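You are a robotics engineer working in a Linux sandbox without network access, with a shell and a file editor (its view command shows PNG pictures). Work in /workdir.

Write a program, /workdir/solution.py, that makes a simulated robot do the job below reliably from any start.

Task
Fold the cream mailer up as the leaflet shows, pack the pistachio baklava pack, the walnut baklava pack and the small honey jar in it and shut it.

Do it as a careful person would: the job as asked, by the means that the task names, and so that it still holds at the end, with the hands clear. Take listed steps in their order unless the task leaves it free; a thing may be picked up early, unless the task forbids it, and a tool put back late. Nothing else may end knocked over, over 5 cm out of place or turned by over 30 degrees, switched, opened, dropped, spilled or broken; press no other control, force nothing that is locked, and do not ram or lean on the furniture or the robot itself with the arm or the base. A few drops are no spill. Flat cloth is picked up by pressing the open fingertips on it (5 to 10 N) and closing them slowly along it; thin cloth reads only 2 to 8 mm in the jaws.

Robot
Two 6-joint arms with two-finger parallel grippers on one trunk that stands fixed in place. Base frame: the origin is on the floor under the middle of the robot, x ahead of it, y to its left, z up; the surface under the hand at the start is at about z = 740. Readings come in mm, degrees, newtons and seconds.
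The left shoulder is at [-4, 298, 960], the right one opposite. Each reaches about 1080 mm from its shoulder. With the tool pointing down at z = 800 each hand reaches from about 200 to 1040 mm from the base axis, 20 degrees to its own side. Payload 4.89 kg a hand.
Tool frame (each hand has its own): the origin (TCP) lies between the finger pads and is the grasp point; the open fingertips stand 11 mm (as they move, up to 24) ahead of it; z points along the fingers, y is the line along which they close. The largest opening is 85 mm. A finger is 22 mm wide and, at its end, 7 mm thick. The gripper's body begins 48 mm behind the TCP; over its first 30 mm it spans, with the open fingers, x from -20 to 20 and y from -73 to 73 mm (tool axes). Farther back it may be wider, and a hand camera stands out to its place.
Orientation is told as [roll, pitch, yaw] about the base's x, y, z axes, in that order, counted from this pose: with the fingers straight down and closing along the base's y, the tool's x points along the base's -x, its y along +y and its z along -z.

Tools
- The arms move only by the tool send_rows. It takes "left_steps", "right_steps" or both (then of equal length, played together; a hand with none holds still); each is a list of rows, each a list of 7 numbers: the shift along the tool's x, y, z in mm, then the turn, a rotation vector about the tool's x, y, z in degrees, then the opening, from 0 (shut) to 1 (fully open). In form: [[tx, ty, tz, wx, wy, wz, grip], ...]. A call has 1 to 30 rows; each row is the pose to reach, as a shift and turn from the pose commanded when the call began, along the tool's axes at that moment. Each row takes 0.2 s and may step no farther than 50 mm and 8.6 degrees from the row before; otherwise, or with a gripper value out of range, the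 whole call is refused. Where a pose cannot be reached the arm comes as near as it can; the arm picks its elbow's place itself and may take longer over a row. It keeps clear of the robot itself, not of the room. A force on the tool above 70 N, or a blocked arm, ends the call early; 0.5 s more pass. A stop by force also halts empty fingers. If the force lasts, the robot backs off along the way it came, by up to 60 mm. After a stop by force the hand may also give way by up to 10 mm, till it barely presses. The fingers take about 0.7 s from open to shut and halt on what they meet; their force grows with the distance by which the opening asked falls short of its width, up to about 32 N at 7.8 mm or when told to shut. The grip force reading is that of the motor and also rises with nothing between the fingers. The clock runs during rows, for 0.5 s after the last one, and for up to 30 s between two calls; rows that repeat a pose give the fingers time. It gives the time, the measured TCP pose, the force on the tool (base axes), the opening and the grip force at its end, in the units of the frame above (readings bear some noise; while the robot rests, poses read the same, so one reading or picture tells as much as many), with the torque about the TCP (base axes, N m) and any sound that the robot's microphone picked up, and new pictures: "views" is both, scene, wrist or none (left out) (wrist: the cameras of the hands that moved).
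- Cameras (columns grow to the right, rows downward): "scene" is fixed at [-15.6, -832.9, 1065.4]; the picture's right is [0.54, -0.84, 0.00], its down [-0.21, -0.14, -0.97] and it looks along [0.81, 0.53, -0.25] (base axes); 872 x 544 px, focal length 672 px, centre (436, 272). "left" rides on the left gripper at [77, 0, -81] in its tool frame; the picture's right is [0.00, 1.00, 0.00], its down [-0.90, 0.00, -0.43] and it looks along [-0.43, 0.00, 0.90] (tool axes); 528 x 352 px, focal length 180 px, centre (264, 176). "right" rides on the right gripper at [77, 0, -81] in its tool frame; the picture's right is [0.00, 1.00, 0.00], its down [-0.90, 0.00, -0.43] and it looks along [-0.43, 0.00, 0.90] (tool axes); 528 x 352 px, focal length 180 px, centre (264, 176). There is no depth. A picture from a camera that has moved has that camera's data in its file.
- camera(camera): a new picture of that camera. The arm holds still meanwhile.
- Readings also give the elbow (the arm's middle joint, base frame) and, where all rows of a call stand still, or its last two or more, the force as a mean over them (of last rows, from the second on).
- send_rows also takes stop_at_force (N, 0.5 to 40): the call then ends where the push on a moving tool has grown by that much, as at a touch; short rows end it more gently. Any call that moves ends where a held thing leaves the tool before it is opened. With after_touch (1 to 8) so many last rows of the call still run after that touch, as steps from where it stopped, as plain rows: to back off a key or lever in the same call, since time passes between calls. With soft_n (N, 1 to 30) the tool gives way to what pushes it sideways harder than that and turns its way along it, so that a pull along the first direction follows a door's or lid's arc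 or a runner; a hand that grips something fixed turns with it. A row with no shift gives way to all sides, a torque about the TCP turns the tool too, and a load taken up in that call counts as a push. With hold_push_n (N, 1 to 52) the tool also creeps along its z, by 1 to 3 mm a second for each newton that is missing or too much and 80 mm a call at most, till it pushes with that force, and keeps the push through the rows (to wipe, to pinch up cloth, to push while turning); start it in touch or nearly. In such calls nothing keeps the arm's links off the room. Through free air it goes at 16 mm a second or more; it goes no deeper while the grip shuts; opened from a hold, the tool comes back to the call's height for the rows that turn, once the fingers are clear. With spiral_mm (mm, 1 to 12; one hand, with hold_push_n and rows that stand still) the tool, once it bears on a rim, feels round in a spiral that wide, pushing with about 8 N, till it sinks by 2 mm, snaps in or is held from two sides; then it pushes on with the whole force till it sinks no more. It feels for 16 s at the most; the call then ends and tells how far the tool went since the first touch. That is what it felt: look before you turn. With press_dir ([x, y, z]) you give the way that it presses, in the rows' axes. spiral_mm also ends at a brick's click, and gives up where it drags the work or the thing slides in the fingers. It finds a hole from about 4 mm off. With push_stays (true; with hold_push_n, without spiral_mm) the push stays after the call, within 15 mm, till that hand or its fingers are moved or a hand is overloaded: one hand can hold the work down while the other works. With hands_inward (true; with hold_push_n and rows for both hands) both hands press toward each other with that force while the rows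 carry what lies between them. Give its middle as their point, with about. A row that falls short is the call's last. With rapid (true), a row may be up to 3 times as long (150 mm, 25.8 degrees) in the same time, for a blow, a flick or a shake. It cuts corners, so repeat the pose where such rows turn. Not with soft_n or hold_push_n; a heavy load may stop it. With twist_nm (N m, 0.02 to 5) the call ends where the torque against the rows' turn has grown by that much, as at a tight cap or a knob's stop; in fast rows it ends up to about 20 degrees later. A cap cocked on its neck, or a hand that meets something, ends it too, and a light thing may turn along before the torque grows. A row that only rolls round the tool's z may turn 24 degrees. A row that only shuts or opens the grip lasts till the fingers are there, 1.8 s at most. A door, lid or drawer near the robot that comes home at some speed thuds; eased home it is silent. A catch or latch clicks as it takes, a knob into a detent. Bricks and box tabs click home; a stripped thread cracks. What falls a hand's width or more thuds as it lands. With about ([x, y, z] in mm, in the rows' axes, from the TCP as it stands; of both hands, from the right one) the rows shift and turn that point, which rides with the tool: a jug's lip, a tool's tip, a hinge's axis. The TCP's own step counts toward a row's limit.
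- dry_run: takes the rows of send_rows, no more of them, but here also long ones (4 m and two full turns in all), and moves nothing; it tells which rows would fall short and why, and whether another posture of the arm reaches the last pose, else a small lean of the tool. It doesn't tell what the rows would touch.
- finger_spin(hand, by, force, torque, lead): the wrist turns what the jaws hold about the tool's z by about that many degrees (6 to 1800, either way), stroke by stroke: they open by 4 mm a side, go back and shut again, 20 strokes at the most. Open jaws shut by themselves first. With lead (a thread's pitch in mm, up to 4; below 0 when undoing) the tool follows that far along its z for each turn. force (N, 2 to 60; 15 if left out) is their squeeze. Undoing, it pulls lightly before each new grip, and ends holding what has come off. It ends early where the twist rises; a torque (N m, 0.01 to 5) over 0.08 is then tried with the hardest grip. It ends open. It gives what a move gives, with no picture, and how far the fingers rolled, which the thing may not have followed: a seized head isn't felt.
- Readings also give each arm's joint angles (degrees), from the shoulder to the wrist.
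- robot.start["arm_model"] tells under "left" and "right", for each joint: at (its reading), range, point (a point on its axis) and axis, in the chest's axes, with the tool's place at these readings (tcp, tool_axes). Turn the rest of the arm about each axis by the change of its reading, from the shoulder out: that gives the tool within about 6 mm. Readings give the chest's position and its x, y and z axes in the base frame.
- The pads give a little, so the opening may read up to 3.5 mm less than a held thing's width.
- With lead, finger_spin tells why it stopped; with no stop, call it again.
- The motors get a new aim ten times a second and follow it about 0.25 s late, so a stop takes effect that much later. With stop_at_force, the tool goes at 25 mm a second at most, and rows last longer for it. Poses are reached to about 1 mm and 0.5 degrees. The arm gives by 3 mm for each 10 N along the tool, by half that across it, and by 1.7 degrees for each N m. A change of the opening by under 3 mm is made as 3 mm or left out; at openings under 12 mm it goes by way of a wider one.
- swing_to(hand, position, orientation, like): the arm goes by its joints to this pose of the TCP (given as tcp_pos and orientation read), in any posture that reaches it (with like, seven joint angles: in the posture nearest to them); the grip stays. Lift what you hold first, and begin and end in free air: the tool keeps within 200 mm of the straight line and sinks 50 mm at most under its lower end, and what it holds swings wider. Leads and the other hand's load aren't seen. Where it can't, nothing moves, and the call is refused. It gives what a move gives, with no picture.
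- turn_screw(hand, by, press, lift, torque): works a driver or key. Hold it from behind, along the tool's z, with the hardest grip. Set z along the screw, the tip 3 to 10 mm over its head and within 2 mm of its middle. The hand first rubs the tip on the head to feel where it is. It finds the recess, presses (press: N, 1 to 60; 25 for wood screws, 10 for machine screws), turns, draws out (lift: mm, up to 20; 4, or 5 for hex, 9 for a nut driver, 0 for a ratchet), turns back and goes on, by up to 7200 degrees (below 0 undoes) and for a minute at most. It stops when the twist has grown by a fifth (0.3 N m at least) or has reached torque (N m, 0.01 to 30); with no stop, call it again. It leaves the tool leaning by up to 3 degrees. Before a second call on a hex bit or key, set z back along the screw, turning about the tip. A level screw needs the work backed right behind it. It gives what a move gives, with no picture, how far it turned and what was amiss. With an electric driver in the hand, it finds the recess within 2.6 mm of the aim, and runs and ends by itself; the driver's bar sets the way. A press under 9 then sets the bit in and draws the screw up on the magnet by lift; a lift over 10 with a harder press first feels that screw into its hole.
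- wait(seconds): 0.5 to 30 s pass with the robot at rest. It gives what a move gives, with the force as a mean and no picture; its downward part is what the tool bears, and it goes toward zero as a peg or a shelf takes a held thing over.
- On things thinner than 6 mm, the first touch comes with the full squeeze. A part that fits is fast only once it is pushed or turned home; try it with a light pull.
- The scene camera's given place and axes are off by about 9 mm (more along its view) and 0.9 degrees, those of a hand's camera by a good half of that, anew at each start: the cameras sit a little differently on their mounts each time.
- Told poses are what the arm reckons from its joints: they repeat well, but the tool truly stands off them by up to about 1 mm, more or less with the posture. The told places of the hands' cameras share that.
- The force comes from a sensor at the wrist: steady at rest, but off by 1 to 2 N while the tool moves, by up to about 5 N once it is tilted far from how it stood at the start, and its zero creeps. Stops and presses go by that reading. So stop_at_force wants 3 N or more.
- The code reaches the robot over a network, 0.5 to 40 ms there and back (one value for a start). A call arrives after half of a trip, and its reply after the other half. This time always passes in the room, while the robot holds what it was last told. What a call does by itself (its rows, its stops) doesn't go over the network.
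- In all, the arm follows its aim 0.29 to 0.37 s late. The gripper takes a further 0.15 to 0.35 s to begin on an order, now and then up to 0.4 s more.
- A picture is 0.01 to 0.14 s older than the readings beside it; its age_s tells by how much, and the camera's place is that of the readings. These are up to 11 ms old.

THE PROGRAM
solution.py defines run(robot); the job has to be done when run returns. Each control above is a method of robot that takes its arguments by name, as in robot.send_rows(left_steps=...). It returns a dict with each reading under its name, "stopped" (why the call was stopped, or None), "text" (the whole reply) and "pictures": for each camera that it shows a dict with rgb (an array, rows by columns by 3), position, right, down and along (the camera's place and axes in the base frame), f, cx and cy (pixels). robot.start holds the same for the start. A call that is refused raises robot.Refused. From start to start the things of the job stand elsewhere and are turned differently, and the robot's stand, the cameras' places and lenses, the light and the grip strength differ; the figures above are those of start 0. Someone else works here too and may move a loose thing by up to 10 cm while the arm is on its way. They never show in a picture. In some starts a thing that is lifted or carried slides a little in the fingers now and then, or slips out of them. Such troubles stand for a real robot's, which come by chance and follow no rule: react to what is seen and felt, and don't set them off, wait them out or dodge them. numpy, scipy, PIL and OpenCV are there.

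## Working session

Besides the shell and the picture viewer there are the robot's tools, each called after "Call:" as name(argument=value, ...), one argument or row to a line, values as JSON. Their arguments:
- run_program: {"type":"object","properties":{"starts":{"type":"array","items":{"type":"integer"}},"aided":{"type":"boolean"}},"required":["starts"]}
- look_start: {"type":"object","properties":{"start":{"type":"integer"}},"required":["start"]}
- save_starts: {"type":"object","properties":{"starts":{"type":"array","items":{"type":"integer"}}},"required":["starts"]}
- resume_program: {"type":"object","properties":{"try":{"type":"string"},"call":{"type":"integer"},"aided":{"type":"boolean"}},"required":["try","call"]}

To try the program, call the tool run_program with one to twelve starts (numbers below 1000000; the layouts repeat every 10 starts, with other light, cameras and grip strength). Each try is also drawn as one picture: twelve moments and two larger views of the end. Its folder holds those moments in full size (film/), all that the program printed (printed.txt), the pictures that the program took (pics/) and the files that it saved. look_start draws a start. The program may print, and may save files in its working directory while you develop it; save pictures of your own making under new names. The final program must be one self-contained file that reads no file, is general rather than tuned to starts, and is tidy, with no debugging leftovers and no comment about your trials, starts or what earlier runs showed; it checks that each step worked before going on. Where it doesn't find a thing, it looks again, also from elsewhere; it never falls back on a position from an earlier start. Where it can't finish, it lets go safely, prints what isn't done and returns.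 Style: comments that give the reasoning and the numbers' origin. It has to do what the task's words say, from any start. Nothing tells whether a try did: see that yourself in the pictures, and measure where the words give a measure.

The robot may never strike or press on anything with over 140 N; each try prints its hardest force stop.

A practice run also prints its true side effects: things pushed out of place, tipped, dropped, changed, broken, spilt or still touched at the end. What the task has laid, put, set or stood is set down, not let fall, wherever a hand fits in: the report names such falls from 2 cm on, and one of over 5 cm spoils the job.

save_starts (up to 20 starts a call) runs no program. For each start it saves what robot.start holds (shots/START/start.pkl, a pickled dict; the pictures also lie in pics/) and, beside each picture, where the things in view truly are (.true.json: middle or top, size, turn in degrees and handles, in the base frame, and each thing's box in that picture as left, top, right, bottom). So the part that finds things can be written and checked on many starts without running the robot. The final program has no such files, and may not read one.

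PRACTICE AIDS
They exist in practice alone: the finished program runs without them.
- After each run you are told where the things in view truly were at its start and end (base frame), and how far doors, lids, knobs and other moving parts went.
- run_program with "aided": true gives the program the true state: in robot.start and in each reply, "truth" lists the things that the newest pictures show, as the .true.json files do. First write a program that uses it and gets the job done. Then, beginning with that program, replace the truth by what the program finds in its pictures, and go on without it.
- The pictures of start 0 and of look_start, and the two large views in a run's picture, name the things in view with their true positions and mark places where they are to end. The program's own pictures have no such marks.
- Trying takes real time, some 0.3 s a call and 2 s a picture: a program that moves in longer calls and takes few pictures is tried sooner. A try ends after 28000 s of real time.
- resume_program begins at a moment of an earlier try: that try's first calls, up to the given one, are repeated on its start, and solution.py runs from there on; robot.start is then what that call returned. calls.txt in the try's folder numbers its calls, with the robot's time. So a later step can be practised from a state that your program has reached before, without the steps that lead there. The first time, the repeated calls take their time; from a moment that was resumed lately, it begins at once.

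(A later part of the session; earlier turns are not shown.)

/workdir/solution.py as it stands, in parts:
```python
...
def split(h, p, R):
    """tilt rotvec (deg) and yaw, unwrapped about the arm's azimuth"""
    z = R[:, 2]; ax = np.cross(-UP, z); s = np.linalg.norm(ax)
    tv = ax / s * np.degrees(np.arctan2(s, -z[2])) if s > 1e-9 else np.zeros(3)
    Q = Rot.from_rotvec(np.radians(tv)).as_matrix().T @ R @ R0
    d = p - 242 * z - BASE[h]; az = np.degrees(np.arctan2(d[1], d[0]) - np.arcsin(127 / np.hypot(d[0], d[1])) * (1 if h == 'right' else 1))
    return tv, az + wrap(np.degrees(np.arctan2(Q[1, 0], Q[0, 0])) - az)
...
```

View /workdir/view/tab.png

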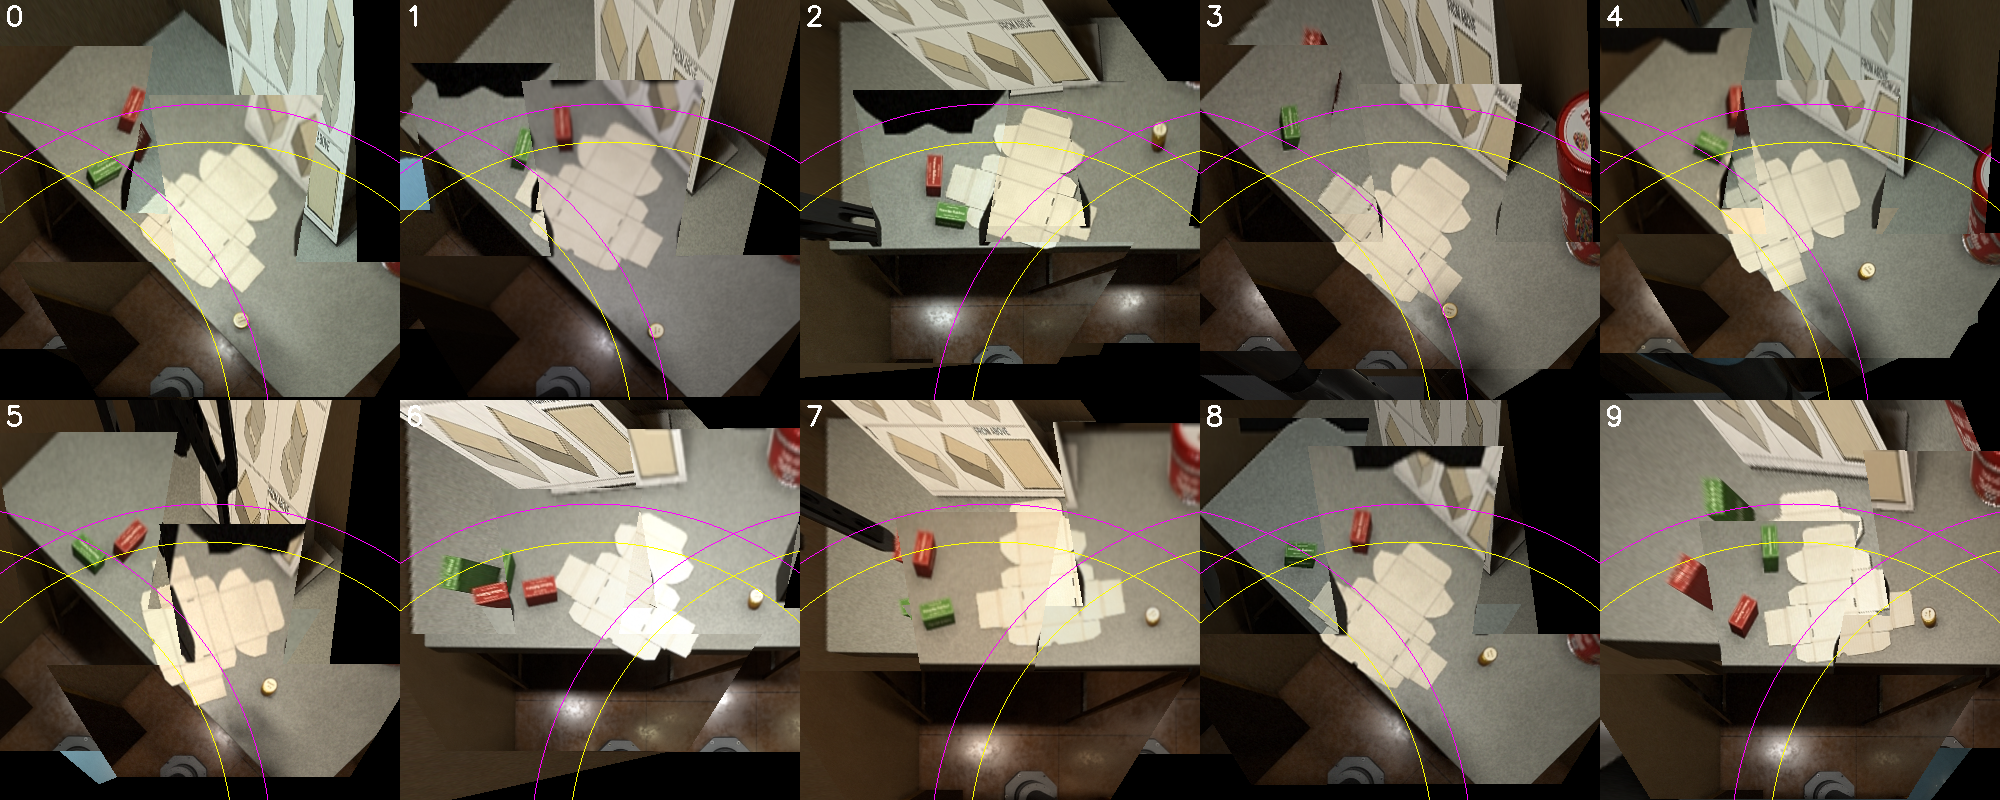

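```bash
cd /workdir
cat > dev/lib.py <<'E'
import time, pickle
import numpy as np, cv2
from scipy.spatial.transform import Rotation as Rot
np.set_printoptions(precision=1, suppress=True, linewidth=170)
X, Y, UP = np.eye(3)
R0 = np.diag([-1., 1., -1.])
HANDS = ('left', 'right')
def unit(v):
    v = np.asarray(v, float); return v / np.linalg.norm(v)
def rot(axis, deg): return cv2.Rodrigues(unit(axis) * np.radians(deg))[0]
def from_rpy(o): return Rot.from_euler('xyz', o, degrees=True).as_matrix() @ R0
def rotvec(R): return np.degrees(Rot.from_matrix(R).as_rotvec())
def frame(z, x):
    z = unit(z); x = np.asarray(x, float); x = unit(x - z * (x @ z)); return np.column_stack([x, np.cross(z, x), z])
def wrap(a): return (a + 180) % 360 - 180
def lean(d, deg): return -UP * np.cos(np.radians(deg)) + unit([d[0], d[1], 0]) * np.sin(np.radians(deg))
BASE = {'left': np.array([60, 420., 960]), 'right': np.array([60, -420., 960])}
SIDE = {'left': -134., 'right': 134.}
def wrist_axis(h, p, z):
    w = p - 242 * z - BASE[h]
    psi = np.arctan2(w[1], w[0]) - np.arcsin(SIDE[h] / max(140, np.hypot(w[0], w[1])))
    n = np.array([-np.sin(psi), np.cos(psi), 0])
    return w, n, unit(np.cross(z, n))
def posture(h, p, R):
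    z = R[:, 2]; w, n, a5 = wrist_axis(h, p, z)
    w1 = w - SIDE[h] * n - 100 * a5; d = np.linalg.norm(w1)
    spin = np.degrees(np.arctan2(np.cross(-a5, R[:, 0]) @ z, -a5 @ R[:, 0]))
    dd = min(d, 816.9); a = (425 ** 2 - 392 ** 2 + dd ** 2) / (2 * dd)
    el = unit(w1) * a + unit(np.cross(w1, n)) * np.sqrt(425 ** 2 - a * a)
    return d, spin, [BASE[h] + v for v in (el, w1, w1 + SIDE[h] * n, w)] + [p - 110 * z]
def spun(h, p, z, spin):
    return frame(z, rot(z, spin) @ -wrist_axis(h, p, z)[2])
CAM = np.array([77., 0, -81.])
class Bot:
    def __init__(s, robot):
        s.r = robot; s.last = dict(robot.start); s.truth = {}; s.cmd = {}; s.grip = {}; s.n = 0; s.seen = set()
        for h in HANDS:
            s.cmd[h] = s.pose(h); s.grip[h] = min(1., max(0., s.last[h + '_finger_gap'] / 85.))
        s.note(robot.start)
    def note(s, r):
        for k, v in r.items():
            if v is not None or k == 'stopped': s.last[k] = v
        t = r.get('truth')
        if t:
            s.seen = set()
            for x in t: s.truth[x['name']] = x; s.seen.add(x['name'])
        return r
    def pose(s, h): return np.array(s.last[h + '_tcp_pos'], float), from_rpy(s.last[h + '_orientation'])
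    def force(s, h): return np.array(s.last[h + '_ft_force'], float)
    def joints(s, h): return np.array(s.last[h + '_joint angles'])[[0, 1, 3, 4, 5, 6]]
    def sync(s, h): s.cmd[h] = s.pose(h)
    def dense(s, h, way, step=45., turn=8.):
        p, R = s.cmd[h]; g = s.grip[h]; out = []
        for w in way:
            p1 = np.asarray(w[0], float); R1 = R if len(w) < 2 or w[1] is None else w[1]; g1 = g if len(w) < 3 or w[2] is None else w[2]
            # z axis and wrist spin are blended, so the last joint never passes its stop
            s0, s1 = posture(h, p, R)[1], posture(h, p1, R1)[1]
            n = int(max(1, np.ceil(np.linalg.norm(p1 - p) / step), np.ceil(np.linalg.norm(rotvec(R.T @ R1)) / turn)))
            while True:
                seg = [(p + (p1 - p) * u, spun(h, p + (p1 - p) * u, unit(R[:, 2] + (R1[:, 2] - R[:, 2]) * u), s0 + (s1 - s0) * u), g1) for u in np.arange(1, n + 1) / n]
                if np.linalg.norm(rotvec(R.T @ R1)) < 20 and abs(s1 - s0) < 90:
                    v = Rot.from_matrix(R.T @ R1).as_rotvec()
                    seg = [(a[0], R @ cv2.Rodrigues(v * (i + 1) / n)[0], g1) for i, a in enumerate(seg)]
                Rs = [R] + [a[1] for a in seg]
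                if max(np.linalg.norm(rotvec(a.T @ c)) for a, c in zip(Rs, Rs[1:])) <= max(turn, 8.3): break
                n += 1 + n // 8
            out += seg; p, R, g = p1, R1, g1
        return out
    def rows(s, h, pts):
        p0, Ra = s.cmd[h]
        return [[*map(float, Ra.T @ (p - p0)), *map(float, rotvec(Ra.T @ R)), float(g)] for p, R, g in pts]
    def go(s, h, way, step=45., turn=8., views=None, **kw):
        pts = s.dense(h, way, step, turn)
        while pts:
            m = 20 if len(pts) > 30 or np.linalg.norm(rotvec(s.cmd[h][1].T @ pts[min(21, len(pts) - 1)][1])) > 150 else 30
            part, pts = pts[:m], pts[m:]
            k = dict(kw)
            if views and not pts: k['views'] = views
            r = s.note(s.r.send_rows(**{h + '_steps': s.rows(h, part)}, **k)); s.n += 1
            s.grip[h] = part[-1][2]
            if r['stopped'] or 'hold_push_n' in kw or 'soft_n' in kw:
                s.sync(h)
                if r['stopped']: return r
            else:
                s.cmd[h] = part[-1][:2]
                extra = [l for l in r['text'].split('\n') if not l.startswith(('left', 'right', 't:', 'chest'))]
                if extra: print('   !', h, extra)
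                if np.linalg.norm(s.pose(h)[0] - s.cmd[h][0]) > 12: print('   ! off by', s.pose(h)[0] - s.cmd[h][0]); s.sync(h)
        return r
    def cam(s, c): return s.note(s.r.camera(camera=c))['pictures'][c]
    def mailer(s):
        m = s.truth['cream mailer']; c = np.array(m['centre'], float); c[2] = 740
        return c, rot([0, 0, 1], m['yaw'])
    def angles(s): return {n[13:]: t['now'] for n, t in s.truth.items() if 'now' in t and n in s.seen and abs(t['now']) > .9}
def view_pose(h, target, dist, tilt, spin):
    """pose whose camera sees target dist away, in the middle of the part of the picture that the fingers leave free"""
    p = target + 250 * UP
    while True:
        z = lean(target - BASE[h], tilt)
        for _ in range(3):
            R = spun(h, p, z, spin); p = target - R @ (CAM + dist * np.array([-.25, 0, .968]))
        if posture(h, p, R)[0] < 795 or tilt > 60: return p, R
        tilt += 3
E
cat > dev/e6.py <<'E'
def run(robot):
    b = Bot(robot); keep = {'start': robot.start, 'views': []}
    c, M = b.mailer(); t = c + M @ np.array([0, 60, 0])
    near = 'left' if c[1] > 0 else 'right'; far = 'right' if c[1] > 0 else 'left'
    home = {h: b.cmd[h] for h in HANDS}
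    sg = {'left': 1, 'right': -1}
    park = {h: (np.array([400, 450 * sg[h], 1050.]), R0) for h in HANDS}
    b.go(far, [park[far]])
    for h, L in ((near, [(400, 0, 0), (330, 0, 80), (300, 0, -80), (230, 15, 0)]), (far, [(400, 15, 0), (330, 20, 70), (330, 20, -70)])):
        for d, tilt, spin in L:
            p, R = view_pose(h, t, d, tilt, spin)
            r = b.go(h, [(p, R, 1)] * 3, views='wrist')
            keep['views'].append((h, r['pictures'][h], b.pose(h)))
            if c[0] > 790: print(h, posture(h, p, R)[:2], b.joints(h)[5], posture(h, p, R)[2][0], r[h + '_elbow'], b.pose(h)[0] - p)
        b.go(h, [park[h]])
    keep['truth'] = b.truth; keep['scene'] = b.cam('scene')
    pickle.dump(keep, open('keep.pkl', 'wb'))
E
cat dev/lib.py dev/e6.py > solution.py
```

```text
(no output)
```

Call:
run_program(
  starts=[2,5,8],
  aided=true,
)

```text
start 2: the program ran to its end; ended at 38 s after 12 calls; force stops 0; side effects: none; picture: runs/009_start2/film.png
truly, at the start (base frame, mm): cream mailer middle [796.0, 337.0, 741.0], turned -107.0 degrees; pistachio baklava pack middle [742.0, 548.0, 754.0], turned -100.0 degrees; cream mailer inside top [799.0, 336.0, 743.0], turned -107.0 degrees; walnut baklava pack middle [858.0, 596.0, 754.0], turned 177.0 degrees; small honey jar middle [963.0, -67.0, 756.0], turned 180.0 degrees; cream mailer right inner wall middle [738.0, 155.0, 741.0], turned to 0.0 degrees (shut 90.0, open 0.0); cream mailer right wall top middle [748.0, 186.0, 741.0], turned to 0.0 degrees (shut 90.0, open 0.0); cream mailer right front ear middle [680.0, 253.0, 741.0], turned to -0.0 degrees (shut 90.0, open 0.0); cream mailer left front ear middle [748.0, 472.0, 741.0], turned to -0.0 degrees (shut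 90.0, open 0.0); cream mailer right outer wall middle [759.0, 219.0, 741.0], turned to -0.0 degrees (shut 90.0, open 0.0); cream mailer front wall middle [713.0, 363.0, 741.0], turned to 0.0 degrees (shut 90.0, open 0.0); cream mailer right back ear middle [843.0, 202.0, 741.0], turned to 0.0 degrees (shut 90.0, open 0.0); cream mailer left wall top middle [843.0, 487.0, 741.0], turned to 0.0 degrees (shut 90.0, open 0.0); cream mailer left inner wall middle [853.0, 519.0, 741.0], turned to 0.0 degrees (shut 90.0, open 0.0); cream mailer left outer wall middle [833.0, 455.0, 741.0], turned to -0.0 degrees (shut 90.0, open 0.0)
truly, at the end (base frame, mm): cream mailer middle [796.0, 337.0, 741.0], turned -107.0 degrees; pistachio baklava pack middle [742.0, 548.0, 754.0], turned -100.0 degrees; cream mailer inside top [799.0, 336.0, 743.0], turned -107.0 degrees; walnut baklava pack middle [858.0, 596.0, 754.0], turned 177.0 degrees; small honey jar middle [963.0, -67.0, 756.0], turned 180.0 degrees; cream mailer front wall middle [713.0, 363.0, 741.0], turned to 0.0 degrees (shut 90.0, open 0.0)
truly, parts that move: cream mailer right inner wall turns from 90 (shut) to 0 (open) degrees: 0 at the start, 0 to 0 on the way, 0 at the end; cream mailer right wall top turns from 90 (shut) to 0 (open) degrees: 0 at the start, 0 to 0 on the way, 0 at the end; cream mailer right front ear turns from 90 (shut) to 0 (open) degrees: -0 at the start, -0 to -0 on the way, -0 at the end; cream mailer left front ear turns from 90 (shut) to 0 (open) degrees: -0 at the start, -0 to -0 on the way, -0 at the end; cream mailer right outer wall turns from 90 (shut) to 0 (open) degrees: -0 at the start, -0 to -0 on the way, -0 at the end; cream mailer front wall turns from 90 (shut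) to 0 (open) degrees: 0 at the start, 0 to 0 on the way, 0 at the end; cream mailer right back ear turns from 90 (shut) to 0 (open) degrees: 0 at the start, 0 to 0 on the way, 0 at the end; cream mailer left wall top turns from 90 (shut) to 0 (open) degrees: 0 at the start, 0 to 0 on the way, 0 at the end
left (np.float64(741.9537987077404), np.float64(0.0)) 0.1 [ 333.2  431.6 1285.4] [333.9, 424.0, 1285.0] [-0.3 -0.4  0. ]
left (np.float64(734.2629878231487), np.float64(80.00000057009301)) -79.9 [ 356.6  434.6 1264. ] [356.9, 426.9, 1264.1] [-0.7 -0.1  0.5]
left (np.float64(726.2768985492098), np.float64(-79.99999997203653)) 79.8 [ 362.   433.5 1258.8] [362.2, 426.9, 1259.0] [-0.4  0.7  0.5]
left (np.float64(623.3663186845546), np.float64(0.0003727239719098531)) 0.0 [ 330.3  438.  1287.4] [330.9, 431.1, 1287.0] [ 0.1 -0.2  0.3]
right (np.float64(773.8708750342789), np.float64(-9.041761819244032e-05)) 0.2 [ 347.4 -225.9 1205.7] [343.1, -220.0, 1206.1] [-0.1 -0.1 -0.3]
right (np.float64(790.507089930154), np.float64(69.99999961700952)) 70.1 [ 374.  -204.2 1148.3] [369.9, -199.0, 1148.9] [ 0.3 -0.3 -0.2]
right (np.float64(789.0880296067481), np.float64(-70.00000041293023)) -70.1 [ 375.6 -208.6 1150.6] [372.0, -203.0, 1150.2] [ 0.4 -0.8 -0.3]

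start 5: the program ran to its end; ended at 33 s after 12 calls; force stops 0; side effects: none; picture: runs/009_start5/film.png
truly, at the start (base frame, mm): cream mailer middle [705.0, -354.0, 741.0], turned -163.0 degrees; pistachio baklava pack middle [904.0, -58.0, 754.0], turned 48.0 degrees; cream mailer inside top [706.0, -357.0, 743.0], turned -163.0 degrees; walnut baklava pack middle [941.0, -171.0, 754.0], turned 137.0 degrees; small honey jar middle [526.0, -590.0, 756.0], turned -117.0 degrees; cream mailer right inner wall middle [522.0, -411.0, 741.0], turned to 0.0 degrees (shut 90.0, open 0.0); cream mailer right wall top middle [554.0, -401.0, 741.0], turned to 0.0 degrees (shut 90.0, open 0.0); cream mailer right back ear middle [621.0, -470.0, 741.0], turned to 0.0 degrees (shut 90.0, open 0.0); cream mailer right outer wall middle [586.0, -391.0, 741.0], turned to -0.0 degrees (shut 90.0, open 0.0); cream mailer right lid wing middle [657.0, -550.0, 741.0], turned to 0.0 degrees (shut 90.0, open 0.0); cream mailer right front ear middle [569.0, -306.0, 741.0], turned to -0.0 degrees (shut 90.0, open 0.0); cream mailer back wall middle [731.0, -437.0, 741.0], turned to -0.0 degrees (shut 90.0, open 0.0); cream mailer lid middle [756.0, -518.0, 741.0], turned to -0.0 degrees (shut 90.0, open 0.0); cream mailer front wall middle [679.0, -271.0, 741.0], turned to 0.0 degrees (shut 90.0, open 0.0); cream mailer tuck flap middle [781.0, -596.0, 741.0], turned to -0.0 degrees (shut 90.0, open 0.0); cream mailer left front ear middle [789.0, -237.0, 741.0], turned to -0.0 degrees (shut 90.0, open 0.0)
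truly, at the end (base frame, mm): cream mailer middle [705.0, -354.0, 741.0], turned -163.0 degrees; pistachio baklava pack middle [904.0, -58.0, 754.0], turned 48.0 degrees; cream mailer inside top [706.0, -357.0, 743.0], turned -163.0 degrees; walnut baklava pack middle [941.0, -171.0, 754.0], turned 137.0 degrees; small honey jar middle [526.0, -590.0, 756.0], turned -117.0 degrees; cream mailer right inner wall middle [522.0, -411.0, 741.0], turned to 0.0 degrees (shut 90.0, open 0.0); cream mailer right wall top middle [554.0, -401.0, 741.0], turned to 0.0 degrees (shut 90.0, open 0.0); cream mailer right outer wall middle [586.0, -391.0, 741.0], turned to -0.0 degrees (shut 90.0, open 0.0); cream mailer right back ear middle [621.0, -470.0, 741.0], turned to 0.0 degrees (shut 90.0, open 0.0); cream mailer right front ear middle [569.0, -306.0, 741.0], turned to -0.0 degrees (shut 90.0, open 0.0); cream mailer right lid wing middle [657.0, -550.0, 741.0], turned to 0.0 degrees (shut 90.0, open 0.0)
truly, parts that move: cream mailer right inner wall turns from 90 (shut) to 0 (open) degrees: 0 at the start, 0 to 0 on the way, 0 at the end; cream mailer right wall top turns from 90 (shut) to 0 (open) degrees: 0 at the start, 0 to 0 on the way, 0 at the end; cream mailer right back ear turns from 90 (shut) to 0 (open) degrees: 0 at the start, 0 to 0 on the way, 0 at the end; cream mailer right outer wall turns from 90 (shut) to 0 (open) degrees: -0 at the start, -0 to -0 on the way, -0 at the end; cream mailer right lid wing turns from 90 (shut) to 0 (open) degrees: 0 at the start, 0 to 0 on the way, 0 at the end; cream mailer right front ear turns from 90 (shut) to 0 (open) degrees: -0 at the start, -0 to -0 on the way, -0 at the end; cream mailer back wall turns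 from 90 (shut) to 0 (open) degrees: -0 at the start, -0 to -0 on the way, -0 at the end; cream mailer lid turns from 90 (shut) to 0 (open) degrees: -0 at the start, -0 to -0 on the way, -0 at the end
   ! right ['the left forearm leant on something, up to 13 N', 'stops so far: 1']
   ! right ['the left forearm leant on something, up to 11 N', 'stops so far: 1']
   ! right ['the left forearm leant on something, up to 11 N', 'stops so far: 1']
   ! right ['the left forearm leant on something, up to 10 N', 'stops so far: 1']
   ! right ['the left forearm leant on something, up to 12 N', 'stops so far: 1']
   ! right ['the left forearm leant on something, up to 14 N', 'stops so far: 1']
   ! left ['the left forearm leant on something, up to 10 N', 'stops so far: 1']
   ! left ['stops so far: 1']
   ! left ['stops so far: 1']

start 8: the program ran to its end; ended at 33 s after 12 calls; force stops 0; side effects: none; picture: runs/009_start8/film.png
truly, at the start (base frame, mm): cream mailer middle [699.0, -322.0, 741.0], turned -126.0 degrees; pistachio baklava pack middle [934.0, -87.0, 754.0], turned -95.0 degrees; cream mailer inside top [702.0, -324.0, 743.0], turned -126.0 degrees; walnut baklava pack middle [978.0, -278.0, 754.0], turned -11.0 degrees; small honey jar middle [618.0, -639.0, 756.0], turned -164.0 degrees; cream mailer right front ear middle [562.0, -365.0, 741.0], turned to -0.0 degrees (shut 90.0, open 0.0); cream mailer right inner wall middle [587.0, -477.0, 741.0], turned to 0.0 degrees (shut 90.0, open 0.0); cream mailer right wall top middle [607.0, -450.0, 741.0], turned to 0.0 degrees (shut 90.0, open 0.0); cream mailer right outer wall middle [626.0, -422.0, 741.0], turned to -0.0 degrees (shut 90.0, open 0.0); cream mailer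 left front ear middle [697.0, -178.0, 741.0], turned to -0.0 degrees (shut 90.0, open 0.0); cream mailer front wall middle [629.0, -271.0, 741.0], turned to 0.0 degrees (shut 90.0, open 0.0); cream mailer right back ear middle [701.0, -465.0, 741.0], turned to 0.0 degrees (shut 90.0, open 0.0); cream mailer left wall top middle [791.0, -194.0, 741.0], turned to 0.0 degrees (shut 90.0, open 0.0); cream mailer left inner wall middle [811.0, -167.0, 741.0], turned to 0.0 degrees (shut 90.0, open 0.0); cream mailer left outer wall middle [772.0, -221.0, 741.0], turned to -0.0 degrees (shut 90.0, open 0.0)
truly, at the end (base frame, mm): cream mailer middle [699.0, -322.0, 741.0], turned -126.0 degrees; pistachio baklava pack middle [934.0, -87.0, 754.0], turned -95.0 degrees; cream mailer inside top [702.0, -324.0, 743.0], turned -126.0 degrees; walnut baklava pack middle [978.0, -278.0, 754.0], turned -11.0 degrees; small honey jar middle [618.0, -639.0, 756.0], turned -164.0 degrees; cream mailer right front ear middle [562.0, -365.0, 741.0], turned to -0.0 degrees (shut 90.0, open 0.0); cream mailer right inner wall middle [587.0, -477.0, 741.0], turned to 0.0 degrees (shut 90.0, open 0.0); cream mailer right wall top middle [607.0, -450.0, 741.0], turned to 0.0 degrees (shut 90.0, open 0.0); cream mailer right outer wall middle [626.0, -422.0, 741.0], turned to -0.0 degrees (shut 90.0, open 0.0); cream mailer front wall middle [629.0, -271.0, 741.0], turned to 0.0 degrees (shut 90.0, open 0.0); cream mailer right back ear middle [701.0, -465.0, 741.0], turned to 0.0 degrees (shut 90.0, open 0.0)
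truly, parts that move: cream mailer right front ear turns from 90 (shut) to 0 (open) degrees: -0 at the start, -0 to -0 on the way, -0 at the end; cream mailer right inner wall turns from 90 (shut) to 0 (open) degrees: 0 at the start, 0 to 0 on the way, 0 at the end; cream mailer right wall top turns from 90 (shut) to 0 (open) degrees: 0 at the start, 0 to 0 on the way, 0 at the end; cream mailer right outer wall turns from 90 (shut) to 0 (open) degrees: -0 at the start, -0 to -0 on the way, -0 at the end; cream mailer left front ear turns from 90 (shut) to 0 (open) degrees: -0 at the start, -0 to -0 on the way, -0 at the end; cream mailer front wall turns from 90 (shut) to 0 (open) degrees: 0 at the start, 0 to 0 on the way, 0 at the end; cream mailer right back ear turns from 90 (shut) to 0 (open) degrees: 0 at the start, 0 to 0 on the way, 0 at the end; cream mailer left wall top turns from 90 (shut) to 0 (open) degrees: 0 at the start, 0 to 0 on the way, 0 at the end
   ! right ['stops so far: 1']
   ! right ['stops so far: 1']
   ! right ['stops so far: 1']
   ! right ['stops so far: 1']
   ! right ['stops so far: 1']
   ! right ['stops so far: 1']
   ! left ['stops so far: 1']
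   ! left ['stops so far: 1']
   ! left ['stops so far: 1']
```

View /workdir/runs/009_start5/film.png

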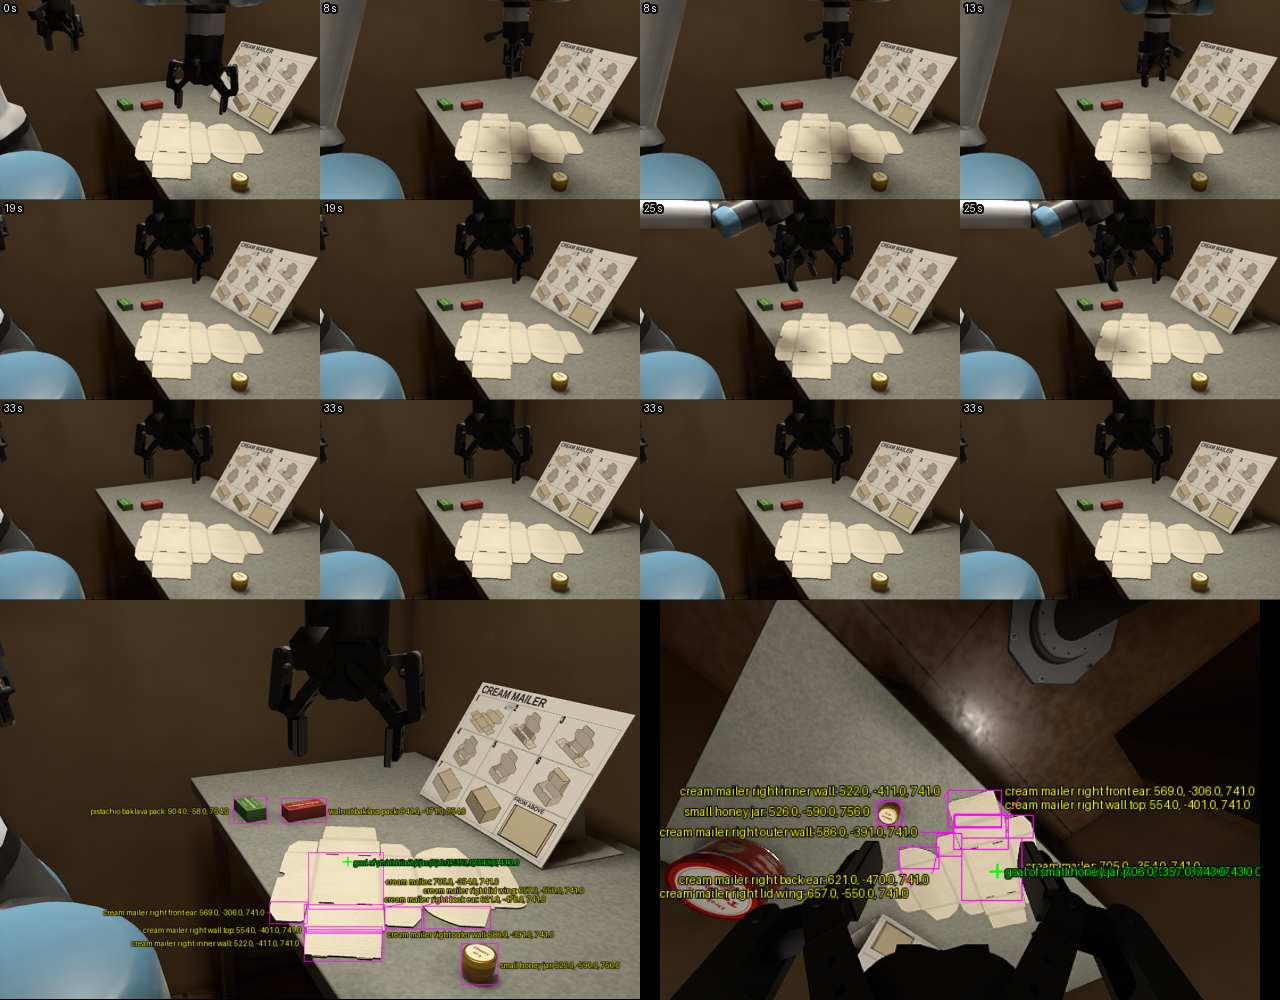

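```bash
cd /workdir; cat runs/009_start5/calls.txt; ls runs/009_start5/film; python3 -c "
from PIL import Image
print(Image.open('runs/009_start5/film.png').size, Image.open('runs/009_start5/film/'+sorted(__import__('os').listdir('runs/009_start5/film'))[0]).size)"
```

```text
1 2.0 s send_rows
2 4.5 s send_rows
3 7.6 s send_rows
4 12.3 s send_rows
5 13.4 s send_rows
6 16.8 s send_rows
7 19.1 s send_rows
8 22.4 s send_rows
9 25.3 s send_rows
10 30.1 s send_rows
11 33.4 s send_rows
12 33.4 s camera
00_0s.png
01_8s.png
02_8s.png
03_13s.png
04_19s.png
05_19s.png
06_25s.png
07_25s.png
08_33s.png
09_33s.png
10_33s.png
11_33s.png
(1280, 1000) (640, 400)
```

```bash
cd /workdir; ls; cat dev/lib.py; ls dev runs view
```

```text
dev
geo0.py
pics
runs
shots
solution.py
start0
view
import time, pickle
import numpy as np, cv2
from scipy.spatial.transform import Rotation as Rot
np.set_printoptions(precision=1, suppress=True, linewidth=170)
X, Y, UP = np.eye(3)
R0 = np.diag([-1., 1., -1.])
HANDS = ('left', 'right')
def unit(v):
    v = np.asarray(v, float); return v / np.linalg.norm(v)
def rot(axis, deg): return cv2.Rodrigues(unit(axis) * np.radians(deg))[0]
def from_rpy(o): return Rot.from_euler('xyz', o, degrees=True).as_matrix() @ R0
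def rotvec(R): return np.degrees(Rot.from_matrix(R).as_rotvec())
def frame(z, x):
    z = unit(z); x = np.asarray(x, float); x = unit(x - z * (x @ z)); return np.column_stack([x, np.cross(z, x), z])
def wrap(a): return (a + 180) % 360 - 180
def lean(d, deg): return -UP * np.cos(np.radians(deg)) + unit([d[0], d[1], 0]) * np.sin(np.radians(deg))
BASE = {'left': np.array([60, 420., 960]), 'right': np.array([60, -420., 960])}
SIDE = {'left': -134., 'right': 134.}
def wrist_axis(h, p, z):
    w = p - 242 * z - BASE[h]
    psi = np.arctan2(w[1], w[0]) - np.arcsin(SIDE[h] / max(140, np.hypot(w[0], w[1])))
    n = np.array([-np.sin(psi), np.cos(psi), 0])
    return w, n, unit(np.cross(z, n))
def posture(h, p, R):
    z = R[:, 2]; w, n, a5 = wrist_axis(h, p, z)
    w1 = w - SIDE[h] * n - 100 * a5; d = np.linalg.norm(w1)
    spin = np.degrees(np.arctan2(np.cross(-a5, R[:, 0]) @ z, -a5 @ R[:, 0]))
    dd = min(d, 816.9); a = (425 ** 2 - 392 ** 2 + dd ** 2) / (2 * dd)
    el = unit(w1) * a + unit(np.cross(w1, n)) * np.sqrt(425 ** 2 - a * a)
    return d, spin, [BASE[h] + v for v in (el, w1, w1 + SIDE[h] * n, w)] + [p - 110 * z]
def spun(h, p, z, spin):
    return frame(z, rot(z, spin) @ -wrist_axis(h, p, z)[2])
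CAM = np.array([77., 0, -81.])
class Bot:
    def __init__(s, robot):
        s.r = robot; s.last = dict(robot.start); s.truth = {}; s.cmd = {}; s.grip = {}; s.n = 0; s.seen = set()
        for h in HANDS:
            s.cmd[h] = s.pose(h); s.grip[h] = min(1., max(0., s.last[h + '_finger_gap'] / 85.))
        s.note(robot.start)
    def note(s, r):
        for k, v in r.items():
            if v is not None or k == 'stopped': s.last[k] = v
        t = r.get('truth')
        if t:
            s.seen = set()
            for x in t: s.truth[x['name']] = x; s.seen.add(x['name'])
        return r
    def pose(s, h): return np.array(s.last[h + '_tcp_pos'], float), from_rpy(s.last[h + '_orientation'])
    def force(s, h): return np.array(s.last[h + '_ft_force'], float)
    def joints(s, h): return np.array(s.last[h + '_joint angles'])[[0, 1, 3, 4, 5, 6]]
    def sync(s, h): s.cmd[h] = s.pose(h)
    def dense(s, h, way, step=45., turn=8.):
        p, R = s.cmd[h]; g = s.grip[h]; out = []
        for w in way:
            p1 = np.asarray(w[0], float); R1 = R if len(w) < 2 or w[1] is None else w[1]; g1 = g if len(w) < 3 or w[2] is None else w[2]
            # z axis and wrist spin are blended, so the last joint never passes its stop
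            s0, s1 = posture(h, p, R)[1], posture(h, p1, R1)[1]
            n = int(max(1, np.ceil(np.linalg.norm(p1 - p) / step), np.ceil(np.linalg.norm(rotvec(R.T @ R1)) / turn)))
            while True:
                seg = [(p + (p1 - p) * u, spun(h, p + (p1 - p) * u, unit(R[:, 2] + (R1[:, 2] - R[:, 2]) * u), s0 + (s1 - s0) * u), g1) for u in np.arange(1, n + 1) / n]
                if np.linalg.norm(rotvec(R.T @ R1)) < 20 and abs(s1 - s0) < 90:
                    v = Rot.from_matrix(R.T @ R1).as_rotvec()
                    seg = [(a[0], R @ cv2.Rodrigues(v * (i + 1) / n)[0], g1) for i, a in enumerate(seg)]
                Rs = [R] + [a[1] for a in seg]
                if max(np.linalg.norm(rotvec(a.T @ c)) for a, c in zip(Rs, Rs[1:])) <= max(turn, 8.3): break
                n += 1 + n // 8
            out += seg; p, R, g = p1, R1, g1
        return out
    def rows(s, h, pts):
        p0, Ra = s.cmd[h]
        return [[*map(float, Ra.T @ (p - p0)), *map(float, rotvec(Ra.T @ R)), float(g)] for p, R, g in pts]
    def go(s, h, way, step=45., turn=8., views=None, **kw):
        pts = s.dense(h, way, step, turn)
        while pts:
            m = 20 if len(pts) > 30 or np.linalg.norm(rotvec(s.cmd[h][1].T @ pts[min(21, len(pts) - 1)][1])) > 150 else 30
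            part, pts = pts[:m], pts[m:]
            k = dict(kw)
            if views and not pts: k['views'] = views
            r = s.note(s.r.send_rows(**{h + '_steps': s.rows(h, part)}, **k)); s.n += 1
            s.grip[h] = part[-1][2]
            if r['stopped'] or 'hold_push_n' in kw or 'soft_n' in kw:
                s.sync(h)
                if r['stopped']: return r
            else:
                s.cmd[h] = part[-1][:2]
                extra = [l for l in r['text'].split('\n') if not l.startswith(('left', 'right', 't:', 'chest'))]
                if extra: print('   !', h, extra)
                if np.linalg.norm(s.pose(h)[0] - s.cmd[h][0]) > 12: print('   ! off by', s.pose(h)[0] - s.cmd[h][0]); s.sync(h)
        return r
    def cam(s, c): return s.note(s.r.camera(camera=c))['pictures'][c]
    def mailer(s):
        m = s.truth['cream mailer']; c = np.array(m['centre'], float); c[2] = 740
        return c, rot([0, 0, 1], m['yaw'])
    def angles(s): return {n[13:]: t['now'] for n, t in s.truth.items() if 'now' in t and n in s.seen and abs(t['now']) > .9}
def view_pose(h, target, dist, tilt, spin):
    """pose whose camera sees target dist away, in the middle of the part of the picture that the fingers leave free"""
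    p = target + 250 * UP
    while True:
        z = lean(target - BASE[h], tilt)
        for _ in range(3):
            R = spun(h, p, z, spin); p = target - R @ (CAM + dist * np.array([-.25, 0, .968]))
        if posture(h, p, R)[0] < 795 or tilt > 60: return p, R
        tilt += 3
dev:
e1.py
e2.py
e3.py
e4.py
e5.py
e6.py
lib.py
rect.py
sil.py
tab.py

runs:
002_start8
003_start8
004_start8
005_start8
006_start8
007_start8
008_start8
009_start2
009_start5
009_start8

view:
leaf.png
rect.png
scenes0.png
scenes1.png
scenes2.png
sil.png
tab.png
```

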